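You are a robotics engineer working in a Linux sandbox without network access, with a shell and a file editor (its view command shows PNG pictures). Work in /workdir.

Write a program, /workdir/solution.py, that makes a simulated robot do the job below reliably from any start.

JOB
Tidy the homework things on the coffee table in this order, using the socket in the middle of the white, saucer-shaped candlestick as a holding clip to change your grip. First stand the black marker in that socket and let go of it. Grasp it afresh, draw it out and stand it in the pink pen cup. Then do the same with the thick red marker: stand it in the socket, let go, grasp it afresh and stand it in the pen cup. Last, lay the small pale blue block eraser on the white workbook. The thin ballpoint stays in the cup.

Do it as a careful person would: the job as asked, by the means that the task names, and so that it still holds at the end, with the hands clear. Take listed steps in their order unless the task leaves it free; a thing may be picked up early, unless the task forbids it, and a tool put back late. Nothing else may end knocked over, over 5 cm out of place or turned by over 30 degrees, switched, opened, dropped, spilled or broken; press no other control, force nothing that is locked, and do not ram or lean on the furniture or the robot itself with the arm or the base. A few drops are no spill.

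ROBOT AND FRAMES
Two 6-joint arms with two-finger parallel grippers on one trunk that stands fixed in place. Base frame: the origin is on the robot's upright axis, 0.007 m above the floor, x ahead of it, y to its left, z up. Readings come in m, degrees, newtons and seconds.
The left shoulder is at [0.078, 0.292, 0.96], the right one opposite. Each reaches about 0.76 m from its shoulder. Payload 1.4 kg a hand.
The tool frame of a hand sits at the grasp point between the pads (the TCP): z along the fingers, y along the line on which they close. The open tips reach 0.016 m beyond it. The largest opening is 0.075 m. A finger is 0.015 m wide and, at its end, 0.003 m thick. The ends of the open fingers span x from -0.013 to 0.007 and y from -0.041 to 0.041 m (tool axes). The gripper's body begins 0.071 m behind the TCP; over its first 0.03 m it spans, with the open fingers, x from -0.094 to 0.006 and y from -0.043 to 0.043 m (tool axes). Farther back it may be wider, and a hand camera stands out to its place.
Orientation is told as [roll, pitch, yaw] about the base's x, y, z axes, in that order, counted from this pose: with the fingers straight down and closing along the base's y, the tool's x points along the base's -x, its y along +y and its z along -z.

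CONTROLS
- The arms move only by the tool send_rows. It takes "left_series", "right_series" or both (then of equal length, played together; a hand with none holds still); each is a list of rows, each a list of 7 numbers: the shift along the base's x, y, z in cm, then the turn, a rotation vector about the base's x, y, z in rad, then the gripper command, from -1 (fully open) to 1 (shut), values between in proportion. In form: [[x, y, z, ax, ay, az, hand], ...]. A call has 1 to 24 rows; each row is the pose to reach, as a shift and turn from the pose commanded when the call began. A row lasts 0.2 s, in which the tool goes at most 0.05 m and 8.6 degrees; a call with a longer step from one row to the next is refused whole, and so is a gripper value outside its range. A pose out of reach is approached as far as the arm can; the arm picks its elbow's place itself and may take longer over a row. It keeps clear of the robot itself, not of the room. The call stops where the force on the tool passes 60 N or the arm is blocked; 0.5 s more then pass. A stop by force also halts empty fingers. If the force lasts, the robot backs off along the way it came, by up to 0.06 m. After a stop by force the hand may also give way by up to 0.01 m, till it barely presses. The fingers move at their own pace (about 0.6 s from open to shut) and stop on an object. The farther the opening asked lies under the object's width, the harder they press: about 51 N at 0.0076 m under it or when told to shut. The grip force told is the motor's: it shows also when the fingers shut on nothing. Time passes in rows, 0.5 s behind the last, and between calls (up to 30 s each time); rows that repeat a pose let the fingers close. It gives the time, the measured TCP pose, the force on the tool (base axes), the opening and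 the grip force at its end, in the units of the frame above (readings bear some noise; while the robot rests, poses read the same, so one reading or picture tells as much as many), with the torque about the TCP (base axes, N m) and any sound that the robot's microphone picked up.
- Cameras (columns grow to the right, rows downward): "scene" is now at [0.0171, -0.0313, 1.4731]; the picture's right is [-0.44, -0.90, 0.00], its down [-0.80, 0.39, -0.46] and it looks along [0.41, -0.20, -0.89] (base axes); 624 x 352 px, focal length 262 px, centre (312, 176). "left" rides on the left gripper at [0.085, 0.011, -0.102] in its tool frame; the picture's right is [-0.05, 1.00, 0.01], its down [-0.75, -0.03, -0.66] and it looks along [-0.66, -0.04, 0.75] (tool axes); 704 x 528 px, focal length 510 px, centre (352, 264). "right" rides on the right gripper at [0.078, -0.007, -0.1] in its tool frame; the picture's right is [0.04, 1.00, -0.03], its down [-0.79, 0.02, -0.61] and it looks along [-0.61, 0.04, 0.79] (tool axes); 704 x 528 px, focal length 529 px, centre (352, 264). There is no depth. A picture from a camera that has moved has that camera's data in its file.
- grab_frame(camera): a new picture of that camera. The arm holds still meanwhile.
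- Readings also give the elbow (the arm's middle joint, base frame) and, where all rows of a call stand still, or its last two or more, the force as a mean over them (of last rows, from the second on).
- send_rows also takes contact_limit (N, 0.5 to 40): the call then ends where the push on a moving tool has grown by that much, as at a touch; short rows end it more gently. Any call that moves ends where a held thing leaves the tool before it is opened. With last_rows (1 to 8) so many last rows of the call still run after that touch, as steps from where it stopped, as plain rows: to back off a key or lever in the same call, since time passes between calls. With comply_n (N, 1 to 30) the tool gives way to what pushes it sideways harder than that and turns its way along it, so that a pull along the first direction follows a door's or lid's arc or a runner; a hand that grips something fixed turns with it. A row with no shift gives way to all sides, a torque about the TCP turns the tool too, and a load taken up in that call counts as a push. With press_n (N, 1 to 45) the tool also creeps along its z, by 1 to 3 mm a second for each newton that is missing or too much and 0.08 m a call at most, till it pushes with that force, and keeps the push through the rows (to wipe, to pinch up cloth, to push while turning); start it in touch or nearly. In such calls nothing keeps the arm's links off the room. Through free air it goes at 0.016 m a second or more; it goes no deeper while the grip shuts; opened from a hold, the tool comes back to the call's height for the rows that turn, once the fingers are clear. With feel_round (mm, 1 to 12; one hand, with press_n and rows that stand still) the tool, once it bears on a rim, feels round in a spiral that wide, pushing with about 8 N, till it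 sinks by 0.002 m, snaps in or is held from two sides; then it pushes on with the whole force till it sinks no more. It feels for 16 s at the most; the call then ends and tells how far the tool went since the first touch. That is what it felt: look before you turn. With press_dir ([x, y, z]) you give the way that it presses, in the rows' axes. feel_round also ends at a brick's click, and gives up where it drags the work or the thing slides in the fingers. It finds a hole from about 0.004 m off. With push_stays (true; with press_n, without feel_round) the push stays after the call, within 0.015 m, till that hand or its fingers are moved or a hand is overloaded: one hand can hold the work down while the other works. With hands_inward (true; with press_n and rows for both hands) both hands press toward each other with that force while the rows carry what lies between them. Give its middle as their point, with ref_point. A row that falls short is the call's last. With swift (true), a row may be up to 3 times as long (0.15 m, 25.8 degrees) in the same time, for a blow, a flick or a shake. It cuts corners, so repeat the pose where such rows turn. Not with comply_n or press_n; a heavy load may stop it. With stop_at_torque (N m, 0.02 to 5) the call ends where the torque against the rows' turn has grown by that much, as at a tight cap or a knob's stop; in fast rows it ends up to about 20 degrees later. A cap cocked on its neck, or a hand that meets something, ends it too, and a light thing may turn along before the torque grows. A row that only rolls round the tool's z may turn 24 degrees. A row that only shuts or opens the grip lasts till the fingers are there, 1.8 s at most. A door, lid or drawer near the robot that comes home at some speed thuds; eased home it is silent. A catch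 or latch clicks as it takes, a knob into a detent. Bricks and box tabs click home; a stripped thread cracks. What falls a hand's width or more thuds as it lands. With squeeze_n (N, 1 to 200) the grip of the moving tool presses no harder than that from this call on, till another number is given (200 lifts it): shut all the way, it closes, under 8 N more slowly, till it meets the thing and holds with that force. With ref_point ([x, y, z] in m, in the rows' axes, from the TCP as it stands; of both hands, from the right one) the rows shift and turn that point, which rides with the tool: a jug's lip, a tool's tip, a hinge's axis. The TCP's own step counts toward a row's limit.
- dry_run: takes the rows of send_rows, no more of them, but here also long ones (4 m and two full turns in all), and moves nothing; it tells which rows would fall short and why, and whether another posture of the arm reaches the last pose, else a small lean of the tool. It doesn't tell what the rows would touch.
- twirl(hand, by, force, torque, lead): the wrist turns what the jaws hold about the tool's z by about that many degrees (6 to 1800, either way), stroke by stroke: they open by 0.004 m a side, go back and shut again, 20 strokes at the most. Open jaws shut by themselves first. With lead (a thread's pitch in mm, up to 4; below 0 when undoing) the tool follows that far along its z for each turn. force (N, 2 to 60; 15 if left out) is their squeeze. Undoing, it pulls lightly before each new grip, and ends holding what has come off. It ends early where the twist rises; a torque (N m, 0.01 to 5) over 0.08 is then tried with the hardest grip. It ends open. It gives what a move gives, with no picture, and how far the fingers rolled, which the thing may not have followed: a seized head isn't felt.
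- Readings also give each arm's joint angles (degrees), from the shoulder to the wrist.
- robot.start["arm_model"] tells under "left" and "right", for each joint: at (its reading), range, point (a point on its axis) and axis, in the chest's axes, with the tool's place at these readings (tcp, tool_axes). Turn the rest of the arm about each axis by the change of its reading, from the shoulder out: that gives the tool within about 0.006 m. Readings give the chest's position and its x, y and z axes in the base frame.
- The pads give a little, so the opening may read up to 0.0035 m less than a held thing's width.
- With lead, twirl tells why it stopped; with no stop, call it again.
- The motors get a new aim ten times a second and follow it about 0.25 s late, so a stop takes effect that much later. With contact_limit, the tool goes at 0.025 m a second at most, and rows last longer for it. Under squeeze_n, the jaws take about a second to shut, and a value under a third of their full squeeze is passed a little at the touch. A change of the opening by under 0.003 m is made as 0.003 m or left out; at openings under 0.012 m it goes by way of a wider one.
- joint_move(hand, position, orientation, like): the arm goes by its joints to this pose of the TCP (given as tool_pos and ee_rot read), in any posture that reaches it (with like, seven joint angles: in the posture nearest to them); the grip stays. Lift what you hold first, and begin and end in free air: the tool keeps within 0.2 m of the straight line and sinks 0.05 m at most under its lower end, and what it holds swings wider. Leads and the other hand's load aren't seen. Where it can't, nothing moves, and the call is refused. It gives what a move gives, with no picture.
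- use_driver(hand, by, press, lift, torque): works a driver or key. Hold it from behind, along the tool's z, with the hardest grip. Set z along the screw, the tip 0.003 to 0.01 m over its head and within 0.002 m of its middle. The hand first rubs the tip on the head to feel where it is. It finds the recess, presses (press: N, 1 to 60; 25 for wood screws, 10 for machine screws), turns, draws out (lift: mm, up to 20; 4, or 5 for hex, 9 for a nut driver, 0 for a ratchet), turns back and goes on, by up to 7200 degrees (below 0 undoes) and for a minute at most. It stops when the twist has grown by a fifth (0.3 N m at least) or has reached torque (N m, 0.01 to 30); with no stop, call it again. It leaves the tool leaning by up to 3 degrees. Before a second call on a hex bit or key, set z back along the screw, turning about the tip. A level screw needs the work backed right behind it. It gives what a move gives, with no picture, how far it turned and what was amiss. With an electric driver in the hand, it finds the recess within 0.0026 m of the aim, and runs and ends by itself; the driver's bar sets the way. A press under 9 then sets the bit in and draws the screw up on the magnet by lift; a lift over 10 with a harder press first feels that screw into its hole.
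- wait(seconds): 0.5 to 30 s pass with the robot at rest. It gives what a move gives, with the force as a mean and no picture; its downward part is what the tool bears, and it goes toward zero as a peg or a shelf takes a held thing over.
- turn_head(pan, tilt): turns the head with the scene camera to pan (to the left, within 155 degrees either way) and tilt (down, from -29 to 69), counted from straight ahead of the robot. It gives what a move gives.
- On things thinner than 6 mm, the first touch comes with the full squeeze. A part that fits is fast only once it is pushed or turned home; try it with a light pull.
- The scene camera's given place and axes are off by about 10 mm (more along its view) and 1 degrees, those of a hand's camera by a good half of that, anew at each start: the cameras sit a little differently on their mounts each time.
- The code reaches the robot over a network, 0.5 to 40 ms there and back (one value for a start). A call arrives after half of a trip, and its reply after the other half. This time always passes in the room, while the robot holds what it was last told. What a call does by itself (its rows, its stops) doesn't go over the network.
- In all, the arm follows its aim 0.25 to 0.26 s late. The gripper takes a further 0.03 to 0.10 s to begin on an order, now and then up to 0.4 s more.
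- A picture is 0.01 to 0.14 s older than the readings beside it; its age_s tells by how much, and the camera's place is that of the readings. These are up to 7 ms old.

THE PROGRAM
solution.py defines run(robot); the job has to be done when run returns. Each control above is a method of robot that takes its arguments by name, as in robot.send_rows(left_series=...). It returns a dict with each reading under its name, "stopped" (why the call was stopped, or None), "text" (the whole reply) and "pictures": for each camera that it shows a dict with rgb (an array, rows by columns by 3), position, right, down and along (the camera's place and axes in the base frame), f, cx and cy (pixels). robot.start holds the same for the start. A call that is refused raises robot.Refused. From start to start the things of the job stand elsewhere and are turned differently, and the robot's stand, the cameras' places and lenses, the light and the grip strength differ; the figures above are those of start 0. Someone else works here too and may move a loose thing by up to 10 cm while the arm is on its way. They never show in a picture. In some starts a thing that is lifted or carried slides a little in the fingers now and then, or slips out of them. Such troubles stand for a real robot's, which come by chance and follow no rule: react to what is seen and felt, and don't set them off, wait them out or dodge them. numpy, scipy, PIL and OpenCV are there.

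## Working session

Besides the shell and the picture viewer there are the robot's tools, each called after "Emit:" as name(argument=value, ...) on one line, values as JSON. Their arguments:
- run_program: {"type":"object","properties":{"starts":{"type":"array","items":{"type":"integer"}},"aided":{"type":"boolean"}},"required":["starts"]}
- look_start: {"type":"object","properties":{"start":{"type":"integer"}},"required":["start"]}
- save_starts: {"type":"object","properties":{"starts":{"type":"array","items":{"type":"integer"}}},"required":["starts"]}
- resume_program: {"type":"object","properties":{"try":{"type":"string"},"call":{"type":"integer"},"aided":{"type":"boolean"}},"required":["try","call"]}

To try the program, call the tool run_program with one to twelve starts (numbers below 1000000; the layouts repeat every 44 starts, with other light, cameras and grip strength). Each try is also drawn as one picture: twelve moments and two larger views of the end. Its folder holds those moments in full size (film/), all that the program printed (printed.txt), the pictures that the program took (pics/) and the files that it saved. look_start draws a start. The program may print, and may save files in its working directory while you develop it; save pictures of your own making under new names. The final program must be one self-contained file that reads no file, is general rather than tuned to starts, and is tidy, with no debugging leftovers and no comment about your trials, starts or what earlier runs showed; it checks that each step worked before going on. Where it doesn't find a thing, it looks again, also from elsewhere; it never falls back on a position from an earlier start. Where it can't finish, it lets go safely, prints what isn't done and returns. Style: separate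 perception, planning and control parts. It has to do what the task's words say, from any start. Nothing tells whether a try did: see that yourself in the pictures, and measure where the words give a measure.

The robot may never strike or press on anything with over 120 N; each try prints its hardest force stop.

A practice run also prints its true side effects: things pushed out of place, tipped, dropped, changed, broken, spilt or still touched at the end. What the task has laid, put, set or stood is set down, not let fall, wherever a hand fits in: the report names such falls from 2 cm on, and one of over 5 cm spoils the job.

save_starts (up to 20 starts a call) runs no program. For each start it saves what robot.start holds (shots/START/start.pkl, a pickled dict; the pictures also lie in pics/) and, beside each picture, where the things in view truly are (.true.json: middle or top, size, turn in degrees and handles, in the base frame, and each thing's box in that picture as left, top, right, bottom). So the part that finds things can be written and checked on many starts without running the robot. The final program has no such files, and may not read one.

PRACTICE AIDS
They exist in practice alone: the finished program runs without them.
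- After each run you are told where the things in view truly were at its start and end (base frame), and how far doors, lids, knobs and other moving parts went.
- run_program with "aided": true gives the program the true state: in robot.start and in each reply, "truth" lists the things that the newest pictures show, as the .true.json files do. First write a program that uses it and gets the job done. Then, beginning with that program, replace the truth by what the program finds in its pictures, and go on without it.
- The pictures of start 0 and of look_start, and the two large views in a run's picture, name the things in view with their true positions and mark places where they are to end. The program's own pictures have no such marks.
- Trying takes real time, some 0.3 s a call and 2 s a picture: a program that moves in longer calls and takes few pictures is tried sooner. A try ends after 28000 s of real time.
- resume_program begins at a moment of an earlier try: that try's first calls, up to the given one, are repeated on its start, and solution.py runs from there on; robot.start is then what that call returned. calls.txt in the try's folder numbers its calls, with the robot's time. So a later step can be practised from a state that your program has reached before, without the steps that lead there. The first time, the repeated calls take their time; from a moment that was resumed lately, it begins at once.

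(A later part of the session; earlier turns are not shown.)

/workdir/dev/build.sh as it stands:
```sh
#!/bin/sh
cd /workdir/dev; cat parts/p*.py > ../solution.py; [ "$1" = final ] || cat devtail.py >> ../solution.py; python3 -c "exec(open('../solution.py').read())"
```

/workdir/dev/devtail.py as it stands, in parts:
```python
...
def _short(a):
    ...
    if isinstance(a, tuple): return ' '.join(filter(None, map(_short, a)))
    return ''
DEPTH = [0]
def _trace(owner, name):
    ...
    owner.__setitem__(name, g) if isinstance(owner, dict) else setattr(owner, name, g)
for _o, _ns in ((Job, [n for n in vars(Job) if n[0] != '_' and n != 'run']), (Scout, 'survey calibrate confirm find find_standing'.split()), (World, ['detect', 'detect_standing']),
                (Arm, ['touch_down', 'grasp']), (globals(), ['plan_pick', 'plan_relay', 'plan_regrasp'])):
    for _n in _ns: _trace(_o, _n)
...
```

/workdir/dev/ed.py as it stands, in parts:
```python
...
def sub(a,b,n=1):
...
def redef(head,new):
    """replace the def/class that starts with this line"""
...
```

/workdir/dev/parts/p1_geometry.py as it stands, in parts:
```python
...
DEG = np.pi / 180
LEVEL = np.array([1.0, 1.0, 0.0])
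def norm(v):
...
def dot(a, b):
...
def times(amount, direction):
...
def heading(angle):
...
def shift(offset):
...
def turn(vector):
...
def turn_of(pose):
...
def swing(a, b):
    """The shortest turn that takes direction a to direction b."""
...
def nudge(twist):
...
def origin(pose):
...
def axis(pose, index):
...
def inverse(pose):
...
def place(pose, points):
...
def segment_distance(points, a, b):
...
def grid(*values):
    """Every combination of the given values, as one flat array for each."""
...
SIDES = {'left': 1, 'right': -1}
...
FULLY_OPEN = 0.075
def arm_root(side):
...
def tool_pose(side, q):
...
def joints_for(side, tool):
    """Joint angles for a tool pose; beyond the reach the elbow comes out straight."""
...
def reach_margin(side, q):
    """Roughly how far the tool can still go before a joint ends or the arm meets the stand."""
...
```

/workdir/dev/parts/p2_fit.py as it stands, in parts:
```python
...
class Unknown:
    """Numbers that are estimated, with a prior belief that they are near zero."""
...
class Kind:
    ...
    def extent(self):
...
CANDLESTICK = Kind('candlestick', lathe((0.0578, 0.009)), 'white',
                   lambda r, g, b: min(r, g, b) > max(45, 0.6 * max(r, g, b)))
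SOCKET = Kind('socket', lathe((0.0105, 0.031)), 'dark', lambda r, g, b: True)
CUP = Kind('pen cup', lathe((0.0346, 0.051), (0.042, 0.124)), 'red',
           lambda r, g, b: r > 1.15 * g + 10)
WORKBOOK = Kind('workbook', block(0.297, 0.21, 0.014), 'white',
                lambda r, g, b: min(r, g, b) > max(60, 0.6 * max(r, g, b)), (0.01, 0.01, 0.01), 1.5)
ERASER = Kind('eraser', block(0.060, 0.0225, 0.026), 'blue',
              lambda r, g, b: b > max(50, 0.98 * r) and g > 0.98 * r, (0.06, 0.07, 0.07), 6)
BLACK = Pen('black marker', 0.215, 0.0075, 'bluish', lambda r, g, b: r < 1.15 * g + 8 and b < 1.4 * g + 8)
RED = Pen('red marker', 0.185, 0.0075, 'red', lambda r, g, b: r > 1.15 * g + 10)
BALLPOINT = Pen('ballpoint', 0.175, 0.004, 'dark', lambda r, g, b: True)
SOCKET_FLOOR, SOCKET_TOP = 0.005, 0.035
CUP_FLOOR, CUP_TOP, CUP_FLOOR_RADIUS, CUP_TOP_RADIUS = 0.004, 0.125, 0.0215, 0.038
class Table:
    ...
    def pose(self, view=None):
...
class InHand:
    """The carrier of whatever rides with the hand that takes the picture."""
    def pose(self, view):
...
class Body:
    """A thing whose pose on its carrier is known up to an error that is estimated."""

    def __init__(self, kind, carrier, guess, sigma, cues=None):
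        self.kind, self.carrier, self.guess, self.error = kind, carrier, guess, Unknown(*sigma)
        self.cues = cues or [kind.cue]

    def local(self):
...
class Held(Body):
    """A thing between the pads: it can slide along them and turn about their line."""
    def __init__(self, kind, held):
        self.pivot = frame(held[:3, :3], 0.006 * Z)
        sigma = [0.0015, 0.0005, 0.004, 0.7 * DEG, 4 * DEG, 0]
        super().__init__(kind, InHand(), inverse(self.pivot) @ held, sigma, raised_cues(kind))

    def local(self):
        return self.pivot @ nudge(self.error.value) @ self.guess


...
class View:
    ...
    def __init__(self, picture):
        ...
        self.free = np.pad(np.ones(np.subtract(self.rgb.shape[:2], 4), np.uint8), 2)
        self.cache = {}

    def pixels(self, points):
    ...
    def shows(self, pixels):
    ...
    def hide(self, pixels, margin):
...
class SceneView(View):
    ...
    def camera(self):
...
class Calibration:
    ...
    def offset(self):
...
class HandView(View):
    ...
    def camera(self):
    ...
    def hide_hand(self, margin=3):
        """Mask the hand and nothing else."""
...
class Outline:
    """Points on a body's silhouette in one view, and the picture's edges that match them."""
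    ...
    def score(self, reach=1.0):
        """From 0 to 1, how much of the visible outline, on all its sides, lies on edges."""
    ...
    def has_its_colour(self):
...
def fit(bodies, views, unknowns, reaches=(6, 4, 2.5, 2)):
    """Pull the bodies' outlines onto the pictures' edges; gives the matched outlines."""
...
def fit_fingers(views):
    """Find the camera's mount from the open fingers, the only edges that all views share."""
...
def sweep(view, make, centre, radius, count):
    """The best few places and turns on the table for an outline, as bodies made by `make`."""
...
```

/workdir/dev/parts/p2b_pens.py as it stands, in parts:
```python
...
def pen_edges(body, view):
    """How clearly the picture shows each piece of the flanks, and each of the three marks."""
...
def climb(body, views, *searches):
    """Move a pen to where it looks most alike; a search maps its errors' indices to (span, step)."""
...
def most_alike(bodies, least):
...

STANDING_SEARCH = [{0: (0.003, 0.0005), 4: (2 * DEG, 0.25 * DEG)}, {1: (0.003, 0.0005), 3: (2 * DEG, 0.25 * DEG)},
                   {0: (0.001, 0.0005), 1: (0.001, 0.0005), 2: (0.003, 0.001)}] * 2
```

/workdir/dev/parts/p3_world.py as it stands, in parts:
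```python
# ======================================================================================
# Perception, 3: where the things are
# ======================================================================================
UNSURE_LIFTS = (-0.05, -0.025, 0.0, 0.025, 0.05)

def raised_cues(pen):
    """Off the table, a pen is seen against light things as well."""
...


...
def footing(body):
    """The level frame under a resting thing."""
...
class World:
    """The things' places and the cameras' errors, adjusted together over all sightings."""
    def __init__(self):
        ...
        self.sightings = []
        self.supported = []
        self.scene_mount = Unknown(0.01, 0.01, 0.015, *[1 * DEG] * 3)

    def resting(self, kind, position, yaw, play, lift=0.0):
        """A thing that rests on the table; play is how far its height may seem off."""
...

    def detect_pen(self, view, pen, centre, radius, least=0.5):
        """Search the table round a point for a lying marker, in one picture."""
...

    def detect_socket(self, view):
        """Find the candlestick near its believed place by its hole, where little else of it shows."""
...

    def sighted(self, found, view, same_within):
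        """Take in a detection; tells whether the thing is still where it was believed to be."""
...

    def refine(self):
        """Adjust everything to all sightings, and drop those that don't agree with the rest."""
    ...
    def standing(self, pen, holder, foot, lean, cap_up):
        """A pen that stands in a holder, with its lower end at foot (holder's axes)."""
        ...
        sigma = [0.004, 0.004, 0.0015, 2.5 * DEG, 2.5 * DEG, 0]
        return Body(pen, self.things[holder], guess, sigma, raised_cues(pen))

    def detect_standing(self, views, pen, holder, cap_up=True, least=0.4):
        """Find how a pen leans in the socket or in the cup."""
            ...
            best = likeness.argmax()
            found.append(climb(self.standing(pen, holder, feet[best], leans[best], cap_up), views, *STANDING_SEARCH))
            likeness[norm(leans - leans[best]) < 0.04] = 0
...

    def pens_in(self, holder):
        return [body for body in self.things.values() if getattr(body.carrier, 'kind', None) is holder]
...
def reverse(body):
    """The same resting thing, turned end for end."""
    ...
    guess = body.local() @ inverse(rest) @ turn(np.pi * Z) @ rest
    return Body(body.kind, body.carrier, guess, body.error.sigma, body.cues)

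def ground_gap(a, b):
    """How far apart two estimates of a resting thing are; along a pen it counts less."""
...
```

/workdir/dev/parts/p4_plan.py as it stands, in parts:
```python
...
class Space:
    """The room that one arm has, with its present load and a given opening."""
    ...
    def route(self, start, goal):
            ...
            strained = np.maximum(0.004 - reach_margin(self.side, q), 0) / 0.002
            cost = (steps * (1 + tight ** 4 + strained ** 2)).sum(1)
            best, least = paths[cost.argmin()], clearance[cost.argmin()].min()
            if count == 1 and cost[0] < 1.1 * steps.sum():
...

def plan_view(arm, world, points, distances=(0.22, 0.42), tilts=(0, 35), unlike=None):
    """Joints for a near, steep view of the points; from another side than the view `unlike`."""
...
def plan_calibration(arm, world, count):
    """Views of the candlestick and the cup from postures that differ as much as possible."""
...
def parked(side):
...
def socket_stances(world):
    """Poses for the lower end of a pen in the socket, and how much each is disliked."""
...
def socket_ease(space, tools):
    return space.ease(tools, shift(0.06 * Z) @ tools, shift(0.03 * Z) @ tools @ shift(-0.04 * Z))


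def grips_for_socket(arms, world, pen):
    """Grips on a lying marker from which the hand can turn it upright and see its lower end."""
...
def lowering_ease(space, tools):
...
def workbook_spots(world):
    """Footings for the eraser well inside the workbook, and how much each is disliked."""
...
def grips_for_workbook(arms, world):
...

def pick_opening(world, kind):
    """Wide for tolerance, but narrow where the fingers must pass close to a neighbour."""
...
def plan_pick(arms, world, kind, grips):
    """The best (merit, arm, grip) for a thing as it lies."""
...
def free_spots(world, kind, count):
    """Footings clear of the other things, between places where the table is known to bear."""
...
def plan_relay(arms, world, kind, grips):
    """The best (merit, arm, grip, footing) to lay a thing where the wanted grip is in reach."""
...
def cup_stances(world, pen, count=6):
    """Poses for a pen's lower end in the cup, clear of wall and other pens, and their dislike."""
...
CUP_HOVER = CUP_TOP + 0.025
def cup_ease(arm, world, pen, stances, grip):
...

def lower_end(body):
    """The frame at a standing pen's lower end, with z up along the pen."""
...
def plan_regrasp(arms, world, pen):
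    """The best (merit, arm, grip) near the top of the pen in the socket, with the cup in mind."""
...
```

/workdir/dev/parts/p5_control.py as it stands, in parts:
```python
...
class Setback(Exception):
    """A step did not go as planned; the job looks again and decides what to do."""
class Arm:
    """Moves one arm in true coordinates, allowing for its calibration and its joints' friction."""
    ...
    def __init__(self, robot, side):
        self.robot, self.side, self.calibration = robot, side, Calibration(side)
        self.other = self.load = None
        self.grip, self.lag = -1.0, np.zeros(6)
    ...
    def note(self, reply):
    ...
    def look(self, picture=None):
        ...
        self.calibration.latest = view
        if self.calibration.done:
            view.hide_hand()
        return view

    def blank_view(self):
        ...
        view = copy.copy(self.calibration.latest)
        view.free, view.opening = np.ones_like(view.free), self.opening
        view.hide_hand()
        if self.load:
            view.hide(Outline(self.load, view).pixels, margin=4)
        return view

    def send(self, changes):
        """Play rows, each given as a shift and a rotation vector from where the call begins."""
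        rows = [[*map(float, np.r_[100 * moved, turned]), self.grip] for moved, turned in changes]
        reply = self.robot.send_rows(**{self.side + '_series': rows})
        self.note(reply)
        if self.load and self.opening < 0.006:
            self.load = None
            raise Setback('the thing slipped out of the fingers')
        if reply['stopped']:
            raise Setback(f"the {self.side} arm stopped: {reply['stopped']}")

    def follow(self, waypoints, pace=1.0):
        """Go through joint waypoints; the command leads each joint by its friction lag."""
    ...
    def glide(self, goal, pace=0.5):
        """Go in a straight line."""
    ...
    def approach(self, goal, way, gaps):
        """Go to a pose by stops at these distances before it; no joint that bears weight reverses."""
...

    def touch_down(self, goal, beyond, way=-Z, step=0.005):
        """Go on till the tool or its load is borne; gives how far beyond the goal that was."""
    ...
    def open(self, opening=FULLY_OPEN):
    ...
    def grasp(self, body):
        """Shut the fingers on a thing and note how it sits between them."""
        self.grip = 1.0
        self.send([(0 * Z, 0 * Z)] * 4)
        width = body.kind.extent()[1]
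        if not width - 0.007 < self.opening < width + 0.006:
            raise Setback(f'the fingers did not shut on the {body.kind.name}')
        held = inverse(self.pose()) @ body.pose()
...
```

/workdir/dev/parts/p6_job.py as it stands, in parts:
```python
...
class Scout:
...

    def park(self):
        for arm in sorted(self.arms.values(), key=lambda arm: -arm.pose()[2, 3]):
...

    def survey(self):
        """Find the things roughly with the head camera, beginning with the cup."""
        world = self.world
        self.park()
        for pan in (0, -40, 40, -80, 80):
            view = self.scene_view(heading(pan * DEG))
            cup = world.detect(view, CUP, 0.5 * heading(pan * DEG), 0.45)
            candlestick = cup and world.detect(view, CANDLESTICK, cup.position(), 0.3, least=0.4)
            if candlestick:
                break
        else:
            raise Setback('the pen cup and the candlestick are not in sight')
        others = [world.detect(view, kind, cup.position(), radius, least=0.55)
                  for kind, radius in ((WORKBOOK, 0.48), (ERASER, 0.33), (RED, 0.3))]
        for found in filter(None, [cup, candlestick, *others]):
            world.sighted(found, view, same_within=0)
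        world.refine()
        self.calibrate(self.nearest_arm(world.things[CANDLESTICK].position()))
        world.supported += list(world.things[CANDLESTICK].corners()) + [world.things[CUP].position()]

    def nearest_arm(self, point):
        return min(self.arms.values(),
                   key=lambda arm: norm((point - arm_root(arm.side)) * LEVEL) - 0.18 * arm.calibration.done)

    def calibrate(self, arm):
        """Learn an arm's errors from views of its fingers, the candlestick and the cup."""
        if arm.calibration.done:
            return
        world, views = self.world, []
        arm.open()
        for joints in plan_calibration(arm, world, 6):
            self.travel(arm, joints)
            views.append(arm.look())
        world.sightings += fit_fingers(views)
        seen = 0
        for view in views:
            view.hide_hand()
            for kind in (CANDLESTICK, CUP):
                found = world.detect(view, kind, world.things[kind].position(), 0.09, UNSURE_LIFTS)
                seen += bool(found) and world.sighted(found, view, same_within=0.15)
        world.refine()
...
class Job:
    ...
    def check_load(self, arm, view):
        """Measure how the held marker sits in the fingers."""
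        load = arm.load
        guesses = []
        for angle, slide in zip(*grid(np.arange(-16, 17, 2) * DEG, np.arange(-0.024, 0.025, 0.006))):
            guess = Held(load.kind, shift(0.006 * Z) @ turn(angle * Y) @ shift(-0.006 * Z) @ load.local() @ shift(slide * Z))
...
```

```bash
cd /workdir/dev && export OMP_NUM_THREADS=1 && cp -r parts parts_old && python3 - <<'E'
from ed import *
# ---------------- pens
sub("""STANDING_SEARCH = [{0: (0.003, 0.0005), 4: (2 * DEG, 0.25 * DEG)}, {1: (0.003, 0.0005), 3: (2 * DEG, 0.25 * DEG)},
                   {0: (0.001, 0.0005), 1: (0.001, 0.0005), 2: (0.003, 0.001)}] * 2
""",'''# A pen's errors: shifts along its x (down, as it lies), y (aside) and z, and turns about x and y.
SINK, ASIDE, SLIDE, VEER, PITCH = range(5)
ACROSS = {ASIDE: (0.009, 0.0006), VEER: (3 * DEG, 0.5 * DEG)}
ACROSS_FINELY = {ASIDE: (0.0015, 0.00025), VEER: (1.25 * DEG, 0.25 * DEG)}
LENGTHWISE = {SLIDE: (0.09, 0.001)}
SHIFT_FINELY = {SINK: (0.002, 0.001), ASIDE: (0.001, 0.0005), SLIDE: (0.004, 0.0005)}
PITCH_FINELY = {SINK: (0.003, 0.0005), PITCH: (2 * DEG, 0.25 * DEG)}
IN_THE_FINGERS = {PITCH: (16 * DEG, 0.4 * DEG), SLIDE: (0.05, 0.0008)}


def measure_held(load, views):
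    """How a pen sits in the fingers, and how clearly each of its marks shows at best."""
    views = [copy.copy(view) for view in views]
    for view in views:
        view.hide_hand(margin=0)
        for edge in view.known_edges:
            cv2.polylines(view.free, [edge.round().astype(np.int32)], True, 0, 7)
    held = climb(Held(load.kind, load.local()), views,
                 ACROSS_FINELY, IN_THE_FINGERS, ACROSS_FINELY, PITCH_FINELY, SHIFT_FINELY)
    return held, np.max([np.nan_to_num(pen_edges(held, view)[1]) for view in views], 0)
''')
sub("""        self.cache = {}
""","""        self.cache, self.known_edges = {}, []
""")
sub("""        sigma = [0.0015, 0.0005, 0.004, 0.7 * DEG, 4 * DEG, 0]
        super().__init__(kind, InHand(), inverse(self.pivot) @ held, sigma, raised_cues(kind))

    def local(self):
        return self.pivot @ nudge(self.error.value) @ self.guess
""",'''        sigma = [0.0012, 0.0005, 0.005, 0.7 * DEG, 3 * DEG, 0]
        super().__init__(kind, InHand(), inverse(self.pivot) @ held, sigma)

    def local(self):
        return self.pivot @ nudge(self.error.value) @ self.guess

    def cap_up(self):
        """Whether a pen is held so that its cap will be on top."""
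        return dot(origin(self.local()), axis(self.local(), 2)) < 0

    def grip(self):
        """The tool's pose in the frame at a pen's lower end."""
        return shift(self.kind.length / 2 * Z) @ turn(np.pi * Y * (not self.cap_up())) @ inverse(self.local())
''')
sub("""    def __init__(self, kind, carrier, guess, sigma, cues=None):
        self.kind, self.carrier, self.guess, self.error = kind, carrier, guess, Unknown(*sigma)
        self.cues = cues or [kind.cue]
""","""    def __init__(self, kind, carrier, guess, sigma):
        self.kind, self.carrier, self.guess, self.error = kind, carrier, guess, Unknown(*sigma)
        self.cues, self.score = [kind.cue], 0.0
""")
sub("guess, body.error.sigma, body.cues)","guess, body.error.sigma)")
sub("sigma, raised_cues(pen))","sigma)")
redef("def raised_cues(","")
sub("# Perception, 3: where","# Perception, 4: where")
# ---------------- world
sub("""        self.supported = []
""","""        self.supported, self.last_place = [], {}
""")
redef("    def detect_pen(",'''
    def detect_pen(self, view, pen, centre, radius, least=0.48):
        """Search the table round a point for a lying marker, in one picture."""
        guesses = sweep(view, lambda at, yaw: self.resting(pen, at, yaw, 0.003), centre, radius, 10)
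        found = []
        for base in map(footing, guesses + [self.things[pen]] if pen in self.things else guesses):
            for flip in (0, np.pi):
                body = self.resting(pen, origin(base), turn_of(base)[2] + flip, 0.003)
                found.append(climb(body, [view], ACROSS_FINELY, LENGTHWISE, ACROSS, LENGTHWISE,
                                   ACROSS_FINELY, SHIFT_FINELY))
        found = [body for body in found if Outline(body, view).has_its_colour()]
        self.debug = found
        return most_alike(found, least)

    def track_pen(self, view, pen):
        """Refine a marker's place sideways from a picture of a part of it; tells whether it is there."""
        known = self.things[pen]
        body = Body(pen, known.carrier, known.local(), [0.002, 0.002, 0.003, DEG, DEG, 0])
        towards = place(inverse(body.pose()), origin(view.camera())[None])[0]
        if known.carrier is not self.table:
            body.guess = body.guess @ turn(np.arctan2(towards[1], towards[0]) * Z)
        climb(body, [view], ACROSS, {SLIDE: (0.012, 0.0006)}, ACROSS_FINELY)
        flanks, marks = pen_edges(body, view)
        body.error.value[SLIDE] = 0
        there = np.nansum(flanks) > 0.45 * max(2, np.isfinite(flanks).sum()) and not np.all(marks < 0.25)
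        if there and Outline(body, view).has_its_colour():
            self.things[pen] = body
        return self.things[pen] is body
''')
redef("    def detect_socket(",'''
    def detect_socket(self, view, known, radius):
        """Find the candlestick near a known place by its hole, where little else of it shows."""
        found = Body(CANDLESTICK, self.table, known.local(), [radius / 2, radius / 2, 0, 0, 0, 0])
        parts = [found, Body(SOCKET, found, np.eye(4), np.zeros(6))]
        outlines = [Outline(part, view) for part in parts]
        offsets = np.linspace(-radius, radius, 41)
        found.error.value = np.stack(grid(offsets, offsets, 0, 0, 0, 0), -1)
        support = sum(weight * outline.support(3).mean(-1) for weight, outline in zip((2, 1), outlines))
        found.error.value = found.error.value[support.argmax()]
        fit(parts, [view], [found.error], reaches=(3, 2, 2))
        rim, hole = (Outline(part, view) for part in parts)
        view.known_edges.append(hole.pixels)
        rim_agrees = rim.visible.sum() < 6 or rim.support()[rim.visible].mean() > 0.35
        return found if rim.score() > 0.5 or rim_agrees and hole.score() > 0.35 else None

    def put(self, kind, base, lift=0.0):
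        """Believe from now on that a thing rests at this footing, whatever was sighted before."""
        self.things[kind] = self.resting(kind, origin(base), turn_of(base)[2], 0.001, lift)
        for pen in self.pens_in(kind):
            pen.carrier = self.things[kind]
''')
redef("    def sighted(",'''
    def sighted(self, found, view, same_within=0.01):
        """Take in a detection; gives how far the thing is from where it was believed to be."""
        kind, known = found.kind, self.things.get(found.kind)
        gap = ground_gap(found, known) if known else np.inf
        self.last_place[kind] = found.position()
        if isinstance(kind, Pen):
            self.things[kind] = found
            return gap
        if gap > same_within:
            self.put(kind, footing(found))
        elif len(kind.yaws) > 1 and dot(axis(footing(found), 0), axis(footing(known), 0)) < 0:
            found = reverse(found)
        outline, = fit([found], [view], [found.error], reaches=(2.5, 2))
        outline.body = self.things[kind]
        outline.weights *= 1.0 if kind is CANDLESTICK else 0.4
        self.sightings.append(outline)
        return gap
''')
sub("views, *STANDING_SEARCH))","views,\n                               *[PITCH_FINELY, ACROSS_FINELY, SHIFT_FINELY] * 2))")
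sub("cap_up=True, least=0.4):","cap_up=True, least=0.42):")
redef("    def pens_in(",'''
    def holder_of(self, kind):
        return getattr(getattr(self.things.get(kind), 'carrier', None), 'kind', None)

    def pens_in(self, holder):
        return [body for kind, body in self.things.items() if self.holder_of(kind) is holder]
''')
# ---------------- control
sub("""        if self.calibration.done:
            view.hide_hand()
        return view
""","""        return self.masked(view) if self.calibration.done else view

    def masked(self, view):
        view.hide_hand()
        if self.load:
            view.hide(Outline(self.load, view).pixels, margin=3)
        return view
""")
sub("""        view.free, view.opening = np.ones_like(view.free), self.opening
        view.hide_hand()
        if self.load:
            view.hide(Outline(self.load, view).pixels, margin=4)
        return view
""","""        view.opening = self.opening
        return self.masked(view)
""")
sub("""        reply = self.robot.send_rows(**{self.side + '_series': rows})
        self.note(reply)
        if self.load and self.opening < 0.006:
            self.load = None
            raise Setback('the thing slipped out of the fingers')
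""","""        try:
            reply = self.robot.send_rows(**{self.side + '_series': rows})
        except self.robot.Refused as refusal:
            raise Setback(f'a move was refused: {refusal}') from refusal
        self.note(reply)
        if self.load and self.opening < 0.006:
            self.lost, self.load = (self.load.kind, origin(self.pose() @ self.load.local())), None
            raise Setback(f'the {self.lost[0].name} slipped out of the fingers')
""")
sub("self.other = self.load = None","self.other = self.load = self.lost = None")
redef("    def touch_down(",'''
    def descend_to(self, goal):
        """Come to a pose from above, as the arm does most exactly."""
        if joints_for(self.side, goal)[1] < self.joints()[1] + 0.7 * DEG:
            self.glide(shift(0.03 * Z) @ goal)
        self.approach(goal, -Z, [0.006])
        self.glide(goal)

    def inch(self, offset):
        """A short step that the joints' friction has already been taken up for."""
        start = tool_pose(self.side, self.told_joints)
        end = tool_pose(self.side, joints_for(self.side, shift(offset) @ self.pose()) - self.calibration.offset())
        moved, turned = origin(end) - origin(start), turn_of(end @ inverse(start))
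        self.send([(moved / 2, turned / 2), (moved, turned)])

    def touch_down(self, goal, beyond, way=-Z):
        """Go on till the tool or its load is borne; gives how far beyond the goal that was."""
        def depth():
            return dot(origin(self.pose()) - origin(goal), way)

        pressed = 0.0
        while depth() < beyond:
            before = depth()
            step = np.clip(0.3 * abs(before), 0.003, 0.009)
            astray = origin(self.pose()) - origin(goal) - before * way
            self.inch(step * way - np.clip(0.4 * astray, -0.001, 0.001))
            pressed = max(0.0, pressed + step - (depth() - before) - 0.0003)
            if pressed > 0.0017 + 0.45 * step:
                reached = depth()
                self.inch(-pressed * way)
                return min(reached, beyond)
        return np.inf
''')
sub("""        self.grip = 1.0
        self.send([(0 * Z, 0 * Z)] * 4)
        width = body.kind.extent()[1]
        if not width - 0.007 < self.opening < width + 0.006:
""","""        before, self.grip = self.opening, 1.0
        self.send([(0 * Z, 0 * Z)] * 4)
        width = body.kind.extent()[1]
        if not width - 0.007 < self.opening < width + 0.006:
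            self.open(before)
""")
sub("""            cost = (steps * (1 + tight ** 4 + strained ** 2)).sum(1)
""","""            hand = origin(tool_pose(self.side, q))
            astray = np.maximum(segment_distance(hand, hand[0, 0], hand[0, -1]) - self.leeway, 0) / 0.03
            cost = (steps * (1 + tight ** 4 + strained ** 2 + astray ** 2)).sum(1)
""")
sub("""        load = arm.load
        if load and loaded:""","""        load = arm.load
        self.leeway = 0.07 if load else 0.4
        if load and loaded:""")
E
sed -i '/^# oracle/,$d' devtail.py
sed -i "s/(Scout, 'survey calibrate confirm find find_standing'.split()), (World, \['detect', 'detect_standing'\])/(Scout, 'survey check find find_standing locate glance'.split()), (World, [n for n in vars(World) if n[:5] in ('detec', 'track')])/; s/'plan_regrasp'\]/'plan_regrasp', 'measure_held']/" devtail.py
python3 - <<'E'
s=open('/workdir/dev/devtail.py').read()
s=s.replace("    return ''\n","    if isinstance(a, np.ndarray) and a.shape == (3,): return str(a.round(2))\n    return ''\n")
open('/workdir/dev/devtail.py','w').write(s)
s=open('/workdir/dev/parts/p6_job.py').read()
s=s[:s.index("    def survey(self):")]
s=s.replace('''    def park(self):''','''    def rise(self, arm):
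        """Lift a hand straight out from among the things."""
        poses = shift(times(np.arange(0, 0.19, 0.02), Z)) @ arm.pose()
        joints = joints_for(arm.side, poses)
        clearance = np.minimum(Space(arm, self.world).clearance(joints), 0.035)
        best = np.where(reach_margin(arm.side, joints) > -0.002, clearance, -1).argmax()
        if best:
            arm.glide(poses[best])

    def park(self):''')
s+='''    def survey(self):
        """Find the things roughly with the head camera, beginning with the cup."""
        world = self.world
        self.park()
        for pan in (0, -40, 40, -80, 80):
            view = self.scene_view(heading(pan * DEG))
            cup = world.detect(view, CUP, 0.5 * heading(pan * DEG), 0.45)
            candlestick = cup and world.detect(view, CANDLESTICK, cup.position(), 0.3, least=0.4)
            if candlestick:
                break
        else:
            raise Setback('the pen cup and the candlestick are not in sight')
        others = [world.detect(view, kind, cup.position(), radius, least=0.55)
                  for kind, radius in ((WORKBOOK, 0.48), (ERASER, 0.33), (RED, 0.3))]
        for found in filter(None, [cup, candlestick, *others]):
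            world.sighted(found, view, same_within=0)
        world.refine()
        self.calibrate(self.nearest_arm(world.things[CANDLESTICK].position()))
        world.supported += list(world.things[CANDLESTICK].corners()) + [world.things[CUP].position()]
        return True

    def glance(self, kind):
        """Where the head camera sees a thing, if it does."""
        world = self.world
        if kind is BLACK:
            return None
        if not any(arm.load for arm in self.arms.values()):
            self.park()
        view = self.scene_view(world.last_place[CUP])
        found = world.detect(view, kind, world.last_place[CUP], 0.5, least=0.45)
        return found and found.position()

    def nearest_arm(self, point):
        """The arm to look at a point with: one that is at work anyway, unless it is much farther."""
        def effort(arm):
            busy = norm(arm.joints() - parked(arm.side)) > 0.3
            return (norm((point - arm_root(arm.side)) * LEVEL)
                    - 0.1 * arm.calibration.done - 0.08 * busy - bool(arm.load))

        return min(self.arms.values(), key=effort)

    def calibrate(self, arm):
        """Learn an arm's errors from views of its fingers, the candlestick and the cup."""
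        if arm.calibration.done:
            return
        world, views = self.world, []
        arm.open()
        for joints in plan_calibration(arm, world, 6):
            self.travel(arm, joints)
            views.append(arm.look())
        world.sightings += fit_fingers(views)
        seen = 0
        for view in views:
            view.hide_hand()
            for kind in (CANDLESTICK, CUP):
                found = world.detect(view, kind, world.things[kind].position(), 0.09, UNSURE_LIFTS)
                seen += bool(found) and world.sighted(found, view, same_within=np.inf) < 0.15
        world.refine()
        if seen < 6:
            raise Setback(f'the {arm.side} camera did not see the candlestick and the cup')
        arm.calibration.done = True

    def look_at(self, points, **wishes):
        arm = self.nearest_arm(points.mean(0))
        self.calibrate(arm)
        self.travel(arm, plan_view(arm, self.world, points, **wishes))
        return arm.look()

    def check(self, view, kind, centre=None, radius=0.12):
        """Look for a resting thing in a picture; gives how far it is from its believed place."""
        world = self.world
        detect = world.detect_pen if isinstance(kind, Pen) else world.detect
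        found = detect(view, kind, world.things[kind].position() if centre is None else centre, radius)
        if not found:
            return np.nan
        gap = world.sighted(found, view)
        world.refine()
        return gap

    def areas(self, kind):
        """Where to search for a thing, the likeliest place first."""
        places = self.world.last_place
        yield places.get(kind, places.get(RED if kind is BLACK else None))
        yield self.glance(kind)
        back = np.arctan2(-places[CUP][1], -places[CUP][0])
        for angle in (25, -25, 80, -80, 150, -150):
            yield places[CUP] + 0.21 * heading(back + angle * DEG)

    def find(self, kind):
        """Look for a resting thing with a hand camera, till two pictures agree on its place."""
        world = self.world
        areas = (area for area in self.areas(kind) if area is not None)
        ring = heading(np.arange(12) * 30 * DEG)
        while True:
            view = None
            for _ in range(4 * (kind in world.things)):
                view = self.look_at(outskirts(world.things[kind]), unlike=view,
                                    distances=(0.22, 0.42 + 0.12 * (kind is WORKBOOK)))
                gap = self.check(view, kind)
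                if gap < 0.012:
                    world.supported.append(world.things[kind].position())
                    return True
                if np.isnan(gap):
                    break
            if kind not in (CUP, CANDLESTICK):
                world.things.pop(kind, None)
            area = next(areas, None)
            if area is None:
                return False
            area = np.r_[area[:2], world.table.height()]
            view = self.look_at(area + np.vstack([0.05 * ring, 0.1 * ring, 0.15 * ring]), distances=(0.35, 0.52))
            self.check(view, kind, area, 0.2)

    def find_standing(self, pen, holder):
        """Look from two sides at how the pens lean in a holder; tells whether this one is there."""
        world = self.world
        ring = heading(np.arange(12) * 30 * DEG)
        points = np.vstack([0.05 * ring + 0.01 * Z, 0.04 * ring + 0.12 * Z, 0.05 * ring + 0.2 * Z])
        tilts = (4, 22) if holder is CUP else (18, 36)
        views = []
        for _ in range(4):
            views.append(self.look_at(world.things[holder].position() + points, distances=(0.27, 0.4),
                                      tilts=tilts, unlike=views[-1] if views else None))
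            if self.check(views[-1], holder) > 0.01:
                del views[:-1]
            if len(views) < 2:
                continue
            found = {}
            for kind in dict.fromkeys([pen] + [body.kind for body in world.pens_in(holder)]):
                known = world.holder_of(kind) is holder
                ways_up = [world.things[kind].pose()[2, 2] > 0] if known else [True, False]
                found[kind] = most_alike(filter(None, [world.detect_standing(views[-2:], kind, holder, up)
                                                       for up in ways_up]), 0)
            world.things.update({kind: body for kind, body in found.items() if body})
            if found[pen]:
                return True
        return False

    def locate(self, pen, holders):
        """In which of these holders a marker stands (None: it lies on the table)."""
        believed = self.world.holder_of(pen)
        for holder in sorted(holders, key=lambda holder: holder is not believed):
            if self.find_standing(pen, holder) if holder else self.find(pen):
                return holder
            self.world.things.pop(pen, None)
        raise Setback(f'the {pen.name} is not to be found')


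class Hands:
    """Takes things up and puts them down."""

    def __init__(self, arms, world, scout):
        self.arms, self.world, self.scout = arms, world, scout
        self.doubted = {}

    def expect(self, seen, kind):
        """Break off for a new look at a thing that isn't seen, unless such a look found it unmoved."""
        position = self.world.things[kind].position()
        if not seen and norm(position - self.doubted.pop(kind, np.inf)) > 0.012:
            self.doubted[kind] = position
            raise Setback(f'the {kind.name} is not seen where it was')

    def pick(self, arm, kind, grip):
        """Take a resting thing off the table."""
        world, scout = self.world, self.scout
        scout.calibrate(arm)
        scout.go(arm, shift(0.06 * Z) @ footing(world.things[kind]) @ grip)
        view = arm.look()
        if kind is not ERASER:
            self.expect(world.track_pen(view, kind), kind)
        elif not scout.check(view, kind, radius=0.02) < 0.015:
            self.expect(False, kind)
        arm.open(pick_opening(world, kind))
        goal = footing(world.things[kind]) @ grip
        arm.approach(goal, -Z, (0.04, 0.027, 0.008))
        arm.touch_down(goal, beyond=-0.001 if kind is ERASER else 0.008)
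        arm.grasp(world.things[kind])
        del world.things[kind]
        arm.glide(shift(0.05 * Z) @ arm.pose())

    def lay(self, arm, spot, grip):
        """Set the load down on a footing and let go."""
        kind = arm.load.kind
        arm.approach(spot @ grip, -Z, [0.03])
        arm.touch_down(spot @ grip, beyond=0.025)
        arm.open(arm.opening + 0.018)
        self.world.put(kind, spot, spot[2, 3] - self.world.table.height())
        self.world.last_place[kind] = origin(spot)
        arm.glide(shift(0.06 * Z) @ arm.pose())
        arm.open()

    def fetch(self, kind, grips):
        """Take a thing in one of these grips; if none is in reach, only lay it where one will be."""
        merit, arm, grip = plan_pick(self.arms, self.world, kind, grips)
        relay = plan_relay(self.arms, self.world, kind, grips) if merit < GOOD_PLAN else [-1]
        if max(merit, relay[0]) < -0.006:
            raise Setback(f'the {kind.name} cannot be reached')
        if merit > relay[0] - 0.002:
            self.pick(arm, kind, grip)
            return arm
        _, arm, grip, spot = relay
        self.pick(arm, kind, grip)
        self.scout.go(arm, shift(0.05 * Z) @ spot @ grip)
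        self.lay(arm, spot, grip)
        return None

    def aim_at_socket(self, arm):
        """Hover with a marker till its lower end shows against the socket; gives the pose to end at."""
        world, views = self.world, []
        socket, load = world.things[CANDLESTICK], arm.load
        stance = plan_socket_stance(arm, world)

        def above(height, ahead=0.0):
            return shift(socket.position()) @ stance @ shift([ahead, 0, height]) @ arm.load.grip()

        self.scout.go(arm, above(0.1))
        for height, ahead in ((0.06, 0), (0.047, 0), (0.06, 0.016), (0.06, -0.016), (0.05, 0), (0.045, 0)):
            views.append(arm.look())
            found = world.detect_socket(views[-1], socket, 0.003 if len(views) > 1 else 0.016)
            self.expect(found or len(views) > 1, CANDLESTICK)
            socket = found or socket
            arm.load, marks = measure_held(load, views[-3:])
            lower, groove, upper = marks if load.cap_up() else marks[::-1]
            if len(views) >= 3 and min(lower, max(groove, upper)) > 0.4:
                arm.descend_to(above(0.038))
                return above(0), -axis(stance, 2)
            arm.descend_to(above(height, ahead))
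        raise Setback(f'it is not clear how the {load.kind.name} sits in the fingers')

    def let_stand(self, arm, holder, opening):
        """Let go of a marker whose lower end is down in a holder, and draw the hand back."""
        world, pen, cap_up = self.world, arm.load.kind, arm.load.cap_up()
        stance = shift(-world.things[holder].position()) @ arm.pose() @ inverse(arm.load.grip())
        arm.open(opening)
        world.put(holder, footing(world.things[holder]))
        world.things[pen] = world.standing(pen, holder, origin(stance), axis(stance, 2), cap_up)
        world.last_place[pen] = world.things[holder].position()
        arm.glide(shift(0.025 * Z) @ arm.pose() @ shift(-0.05 * Z))
        arm.open()

    def stand_in_socket(self, arm):
        goal, way = self.aim_at_socket(arm)
        mouth = shift((SOCKET_FLOOR - SOCKET_TOP) * way) @ goal
        if arm.touch_down(mouth, 0.012, way) < np.inf or arm.touch_down(goal, 0.02, way) == np.inf:
            raise Setback(f'the {arm.load.kind.name} did not go into the socket')
        self.let_stand(arm, CANDLESTICK, FULLY_OPEN)

    def regrasp(self, pen):
        """Grasp the marker in the socket afresh and draw it out."""
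        world, scout = self.world, self.scout
        merit, arm, grip = plan_regrasp(self.arms, world, pen)
        if merit < -0.015:
            raise Setback(f'the {pen.name} cannot be taken from the socket to the cup')
        scout.calibrate(arm)
        scout.go(arm, lower_end(world.things[pen]) @ grip @ shift(-0.06 * Z))
        view = arm.look()
        if Outline(world.things[CANDLESTICK], view).visible.mean() > 0.4:
            self.expect(scout.check(view, CANDLESTICK) < 0.01, CANDLESTICK)
        self.expect(world.track_pen(view, pen), pen)
        arm.open(0.045)
        foot = lower_end(world.things[pen])
        arm.approach(foot @ grip, axis(foot @ grip, 2), (0.035, 0.012, 0))
        arm.grasp(world.things[pen])
        del world.things[pen]
        world.put(CANDLESTICK, footing(world.things[CANDLESTICK]))
        pivot = world.things[CANDLESTICK].position() + 0.02 * Z
        upright = shift(pivot) @ swing(axis(foot, 2), Z) @ shift(-pivot) @ arm.pose()
        arm.glide(shift(0.008 * Z) @ upright, pace=0.3)
        arm.approach(shift(0.06 * Z) @ upright, Z, (0.045, 0.03, 0))
        return arm

    def stand_in_cup(self, arm):
        world, scout, pen = self.world, self.scout, arm.load.kind
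        stance = plan_cup_stance(arm, world)

        def above(height):
            return shift(world.things[CUP].position()) @ stance @ shift(height * Z) @ arm.load.grip()

        scout.go(arm, above(CUP_HOVER))
        view = arm.look()
        arm.load = most_alike([measure_held(arm.load, [view])[0]], 0.33) or arm.load
        if Outline(world.things[CUP], view).visible.mean() < 0.4:
            view = scout.scene_view()
        self.expect(scout.check(view, CUP, radius=0.05) < 0.015, CUP)
        arm.descend_to(above(CUP_TOP + 0.005))
        if not -0.014 < arm.touch_down(above(0), 0.025, -axis(stance, 2)) < np.inf:
            raise Setback(f'the {pen.name} did not go down to the bottom of the cup')
        self.let_stand(arm, CUP, 0.035)

    def lay_on_workbook(self, arm):
        world, scout = self.world, self.scout
        spots, dislike = workbook_spots(world)
        _, spot, grip = plan_laying(arm, world, spots, dislike, without=[WORKBOOK])
        scout.go(arm, shift(0.06 * Z) @ spot @ grip)
        self.expect(scout.check(scout.scene_view(), WORKBOOK, radius=0.04) < 0.02, WORKBOOK)
        self.lay(arm, spot, grip)

    def put_down(self, arm):
        """Get rid of a load safely: on a free spot, else in the socket, else right beneath."""
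        spots, room = free_spots(self.world, arm.load.kind, 600)
        merit, spot, grip = plan_laying(arm, self.world, spots, np.maximum(0.025 - room, 0))
        try:
            if merit < -0.002 and arm.load.kind is not ERASER:
                self.stand_in_socket(arm)
            else:
                self.scout.go(arm, shift(0.05 * Z) @ spot @ grip)
                self.lay(arm, spot, grip)
        except Setback:
            if arm.load:
                arm.touch_down(arm.pose(), beyond=0.2)
                arm.open()

    def recover(self):
        """After a setback, get both hands free and clear."""
        for arm in self.arms.values():
            self.scout.rise(arm)
            if arm.load:
                self.put_down(arm)
                self.scout.rise(arm)
            if arm.lost:
                self.world.last_place.update([arm.lost])
                arm.lost = None
            arm.open()


class Job:
    """Looks at how far each part of the job has got, and takes the next step from there."""

    def __init__(self, robot):
        self.arms = {side: Arm(robot, side) for side in SIDES}
        self.arms['left'].other, self.arms['right'].other = self.arms['right'], self.arms['left']
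        self.world = World()
        self.scout = Scout(robot, self.arms, self.world)
        self.hands = Hands(self.arms, self.world, self.scout)
        self.stood_in_socket = set()

    def persist(self, advance, setbacks=7):
        """Advance a part of the job till it is seen to be done."""
        troubled = False
        for _ in range(20):
            try:
                if troubled:
                    self.hands.recover()
                troubled = False
                if advance():
                    return
            except Setback as setback:
                troubled, setbacks = True, setbacks - 1
                if not setbacks:
                    raise
                print(f'Trying again: {setback}.')
        raise Setback('too many attempts')

    def deliver(self, arm, put, look_again, attempts=4):
        """Put a load in its place, looking at that place again after a failure."""
        for left in reversed(range(attempts)):
            try:
                return put(arm)
            except Setback as setback:
                if not left or not arm.load:
                    raise
                print(f'Trying again: {setback}.')
                self.scout.rise(arm)
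                look_again()

    def look_over_table(self):
        for kind in (ERASER, RED, WORKBOOK):
            self.scout.find(kind)
        self.scout.find_standing(BALLPOINT, CUP)
        return True

    def advance_marker(self, pen):
        scout, hands = self.scout, self.hands
        holder = scout.locate(pen, [CANDLESTICK] + [CUP] * (pen in self.stood_in_socket) + [None])
        if holder is CANDLESTICK:
            self.stood_in_socket.add(pen)
            self.deliver(hands.regrasp(pen), hands.stand_in_cup, lambda: scout.find_standing(BALLPOINT, CUP))
        elif holder is None:
            arm = hands.fetch(pen, grips_for_socket(self.arms, self.world, pen))
            if arm:
                self.deliver(arm, hands.stand_in_socket, lambda: scout.find(CANDLESTICK))
        return holder is CUP

    def advance_eraser(self):
        scout, hands = self.scout, self.hands
        if not (scout.find(WORKBOOK) and scout.find(ERASER)):
            raise Setback('the eraser or the workbook is not to be found')
        arm = hands.fetch(ERASER, grips_for_workbook(self.arms, self.world))
        if arm:
            self.deliver(arm, hands.lay_on_workbook, lambda: scout.find(WORKBOOK))
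            view = scout.look_at(outskirts(self.world.things[ERASER]))
            scout.look_at(outskirts(self.world.things[ERASER]), unlike=view, tilts=(25, 40))
        return bool(arm)

    def run(self):
        parts = {'find the table': self.scout.survey,
                 'look over the things': self.look_over_table,
                 'stand the black marker in the cup': lambda: self.advance_marker(BLACK),
                 'stand the red marker in the cup': lambda: self.advance_marker(RED),
                 'lay the eraser on the workbook': self.advance_eraser}
        try:
            for name in list(parts):
                self.persist(parts[name])
                del parts[name]
        except Setback as setback:
            print(f'Not done, as {setback}:', '; '.join(parts) + '.')
        try:
            self.hands.recover()
            self.scout.park()
        except Setback as setback:
            print(f'The hands are not drawn back, as {setback}.')


def run(robot):
    Job(robot).run()
'''
open('/workdir/dev/parts/p6_job.py','w').write(s)
from ed import *
sub("def plan_view(",'''def outskirts(body):
    """Points on and just round a resting thing: what a good picture of it shows."""
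    base = footing(body)
    corners = place(inverse(base), body.corners())
    low, high = corners.min(0) - 0.015 * LEVEL, corners.max(0) + 0.015 * LEVEL
    return place(base, np.stack(grid(*[np.linspace(*ends) for ends in zip(low, high, (4, 3, 2))]), -1))


def plan_view(''')
sub("def grips_for_socket(",'''def plan_socket_stance(arm, world):
    """How to stand the held marker in the socket, counted from the candlestick's middle."""
    stances, dislike = socket_stances(world)
    tools = stances @ arm.load.grip()
    ease = socket_ease(Space(arm, world, 0.06, loaded=False), tools)
    merit = ease - dislike - 0.0005 * abs(joints_for(arm.side, tools)[:, 5])
    return shift(-world.things[CANDLESTICK].position()) @ stances[merit.argmax()]


def grips_for_socket(''')
sub("def lower_end(",'''def plan_cup_stance(arm, world):
    """How to stand the held marker in the cup, counted from the cup's middle."""
    stances, dislike = cup_stances(world, arm.load.kind)
    ease = cup_ease(arm, world, arm.load.kind, stances, arm.load.grip())
    merit = ease - dislike - 0.0005 * norm(joints_for(arm.side, stances @ arm.load.grip()) - arm.joints())
    return shift(-world.things[CUP].position()) @ stances[merit.argmax()]


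def lower_end(''')
sub("def pick_opening(",'''def plan_laying(arm, world, spots, dislike, without=()):
    """The best (merit, footing, grip) to lay the load down at one of these footings."""
    grips = [arm.load.kind.rest @ turn(roll * Z) @ inverse(arm.load.local()) for roll in (0, np.pi)]
    grip = min(grips, key=lambda grip: grip[2, 2])
    ease = lowering_ease(Space(arm, world, arm.opening + 0.02, without, loaded=False), spots @ grip)
    merit = ease - dislike - 0.0005 * norm(joints_for(arm.side, spots @ grip) - arm.joints())
    return merit.max(), spots[merit.argmax()], grip


def pick_opening(''')
sub("space.ease(tools, shift(0.06 * Z) @ tools, shift(0.03 * Z) @ tools @ shift(-0.04 * Z))","space.ease(tools, shift(0.1 * Z) @ tools, shift(0.025 * Z) @ tools @ shift(-0.05 * Z))")
E
./build.sh && python3 t_pen.py black | cut -c1-75 | awk '$4>0.75' ; python3 t_pen.py red | cut -c1-75 | awk '$4>0.75'
```

```text
10_start23  10 vis 1.0 d 0.56 el 48  [-1.2  2. ] -0.0 score 0.64 next 0.58 
10_start23  21 vis 1.0 d 0.22 el 80  [3.5 2. ] 0.2 score 0.63 next 0.54 [0.
10_start23  23 vis 1.0 d 0.48 el 82  [2.8 0.7] 0.5 score 0.66 next 0.54 [0.
10_start23  25 vis 1.0 d 0.23 el 81  [ 2.3 -1.7] -0.3 score 0.69 next 0.52 
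10_start23  27 vis 0.8 d 0.21 el 33  [-2.9 -0.8] -177.8 score 0.41 next 0.3
11_start0   8 vis 1.0 d 0.53 el 72  [ 1.2 -5.4] 0.0 score 0.63 next 0.58 [0
11_start0  21 vis 0.9 d 0.30 el 78  [-0.2  3.6] -0.8 score 0.60 next 0.46 [
11_start0  23 vis 1.0 d 0.43 el 79  [-2.3 -0.9] 0.0 score 0.72 next 0.51 [0
11_start0  25 vis 1.0 d 0.37 el 75  [1.2 0.1] -1.5 score 0.66 next 0.47 [0.
11_start16  10 vis 0.9 d 0.52 el 50  [ 1.6 -4.1] -1.5 score 0.62 next 0.51 
11_start16  15 vis 0.8 d 0.52 el 64  [ 1.6 -2.8] -1.3 score 0.56 next 0.56 
11_start16  21 vis 0.9 d 0.32 el 89  [-0.1  2.1] -1.2 score 0.60 next 0.46 
11_start16  23 vis 1.0 d 0.48 el 86  [-3.8  2. ] -1.0 score 0.67 next 0.51 
11_start16  25 vis 1.0 d 0.25 el 73  [-1.8  1.3] -1.0 score 0.69 next 0.53 
11_start4  10 vis 1.0 d 0.49 el 38  [-0.1 -0.8] 0.5 score 0.74 next 0.62 [0
11_start4  21 vis 1.0 d 0.26 el 85  [-61.1   0.3] 179.2 score 0.48 next 0.4
11_start4  23 vis 0.8 d 0.42 el 88  [-2.6  2.2] -2.0 score 0.53 next 0.49 [
11_start4  25 vis 1.0 d 0.27 el 76  [-5.5 -0.5] -0.5 score 0.70 next 0.51 [
10_start23  10 vis 1.0 d 0.54 el 49  [-1.   1.2] 1.0 score 0.85 next 0.71 [
10_start23  21 vis 1.0 d 0.22 el 87  [3.9 2.1] 0.0 score 0.83 next 0.61 [0.
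10_start23  23 vis 1.0 d 0.48 el 83  [2.8 1.3] 0.2 score 0.75 next 0.65 [0.
10_start23  25 vis 0.9 d 0.23 el 75  [ 2.2 -0.9] -0.2 score 0.72 next 0.55 
11_start0   8 vis 1.0 d 0.54 el 71  [ 2.9 -6.6] -0.3 score 0.76 next 0.62 [
11_start0  21 vis 1.0 d 0.30 el 78  [-0.3  3.5] -0.8 score 0.84 next 0.61 [
11_start0  23 vis 1.0 d 0.44 el 76  [-1.7 -1.5] 0.0 score 0.84 next 0.57 [0
11_start16  10 vis 1.0 d 0.54 el 48  [ 1.2 -5.1] -1.5 score 0.66 next 0.47 
11_start16  21 vis 1.0 d 0.32 el 85  [0.4 1.6] -1.5 score 0.79 next 0.73 [0
11_start16  23 vis 1.0 d 0.48 el 89  [-1.8  0.9] -1.8 score 0.84 next 0.70 
11_start16  25 vis 0.9 d 0.26 el 68  [-1.2  0.5] -1.2 score 0.83 next 0.67 
11_start16  59 vis 1.0 d 0.47 el 65  [-6.  -1.8] -0.7 score 0.79 next 0.65 
11_start16  61 vis 0.8 d 0.46 el 77  [-7.  -2.7] -0.7 score 0.66 next 0.50 
11_start4  10 vis 1.0 d 0.50 el 36  [-0.8  1.2] -179.0 score 0.72 next 0.70
11_start4  21 vis 1.0 d 0.26 el 83  [-2.6 -0.2] -0.8 score 0.81 next 0.56 [
11_start4  23 vis 0.9 d 0.42 el 89  [-3.4  2.1] -1.0 score 0.65 next 0.58 [
11_start4  25 vis 1.0 d 0.28 el 71  [-3.5  1.4] -0.3 score 0.78 next 0.66 [
11_start4 102 vis 1.0 d 0.29 el 85  [-2.7 -6. ] 1.7 score 0.80 next 0.56 [0
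```

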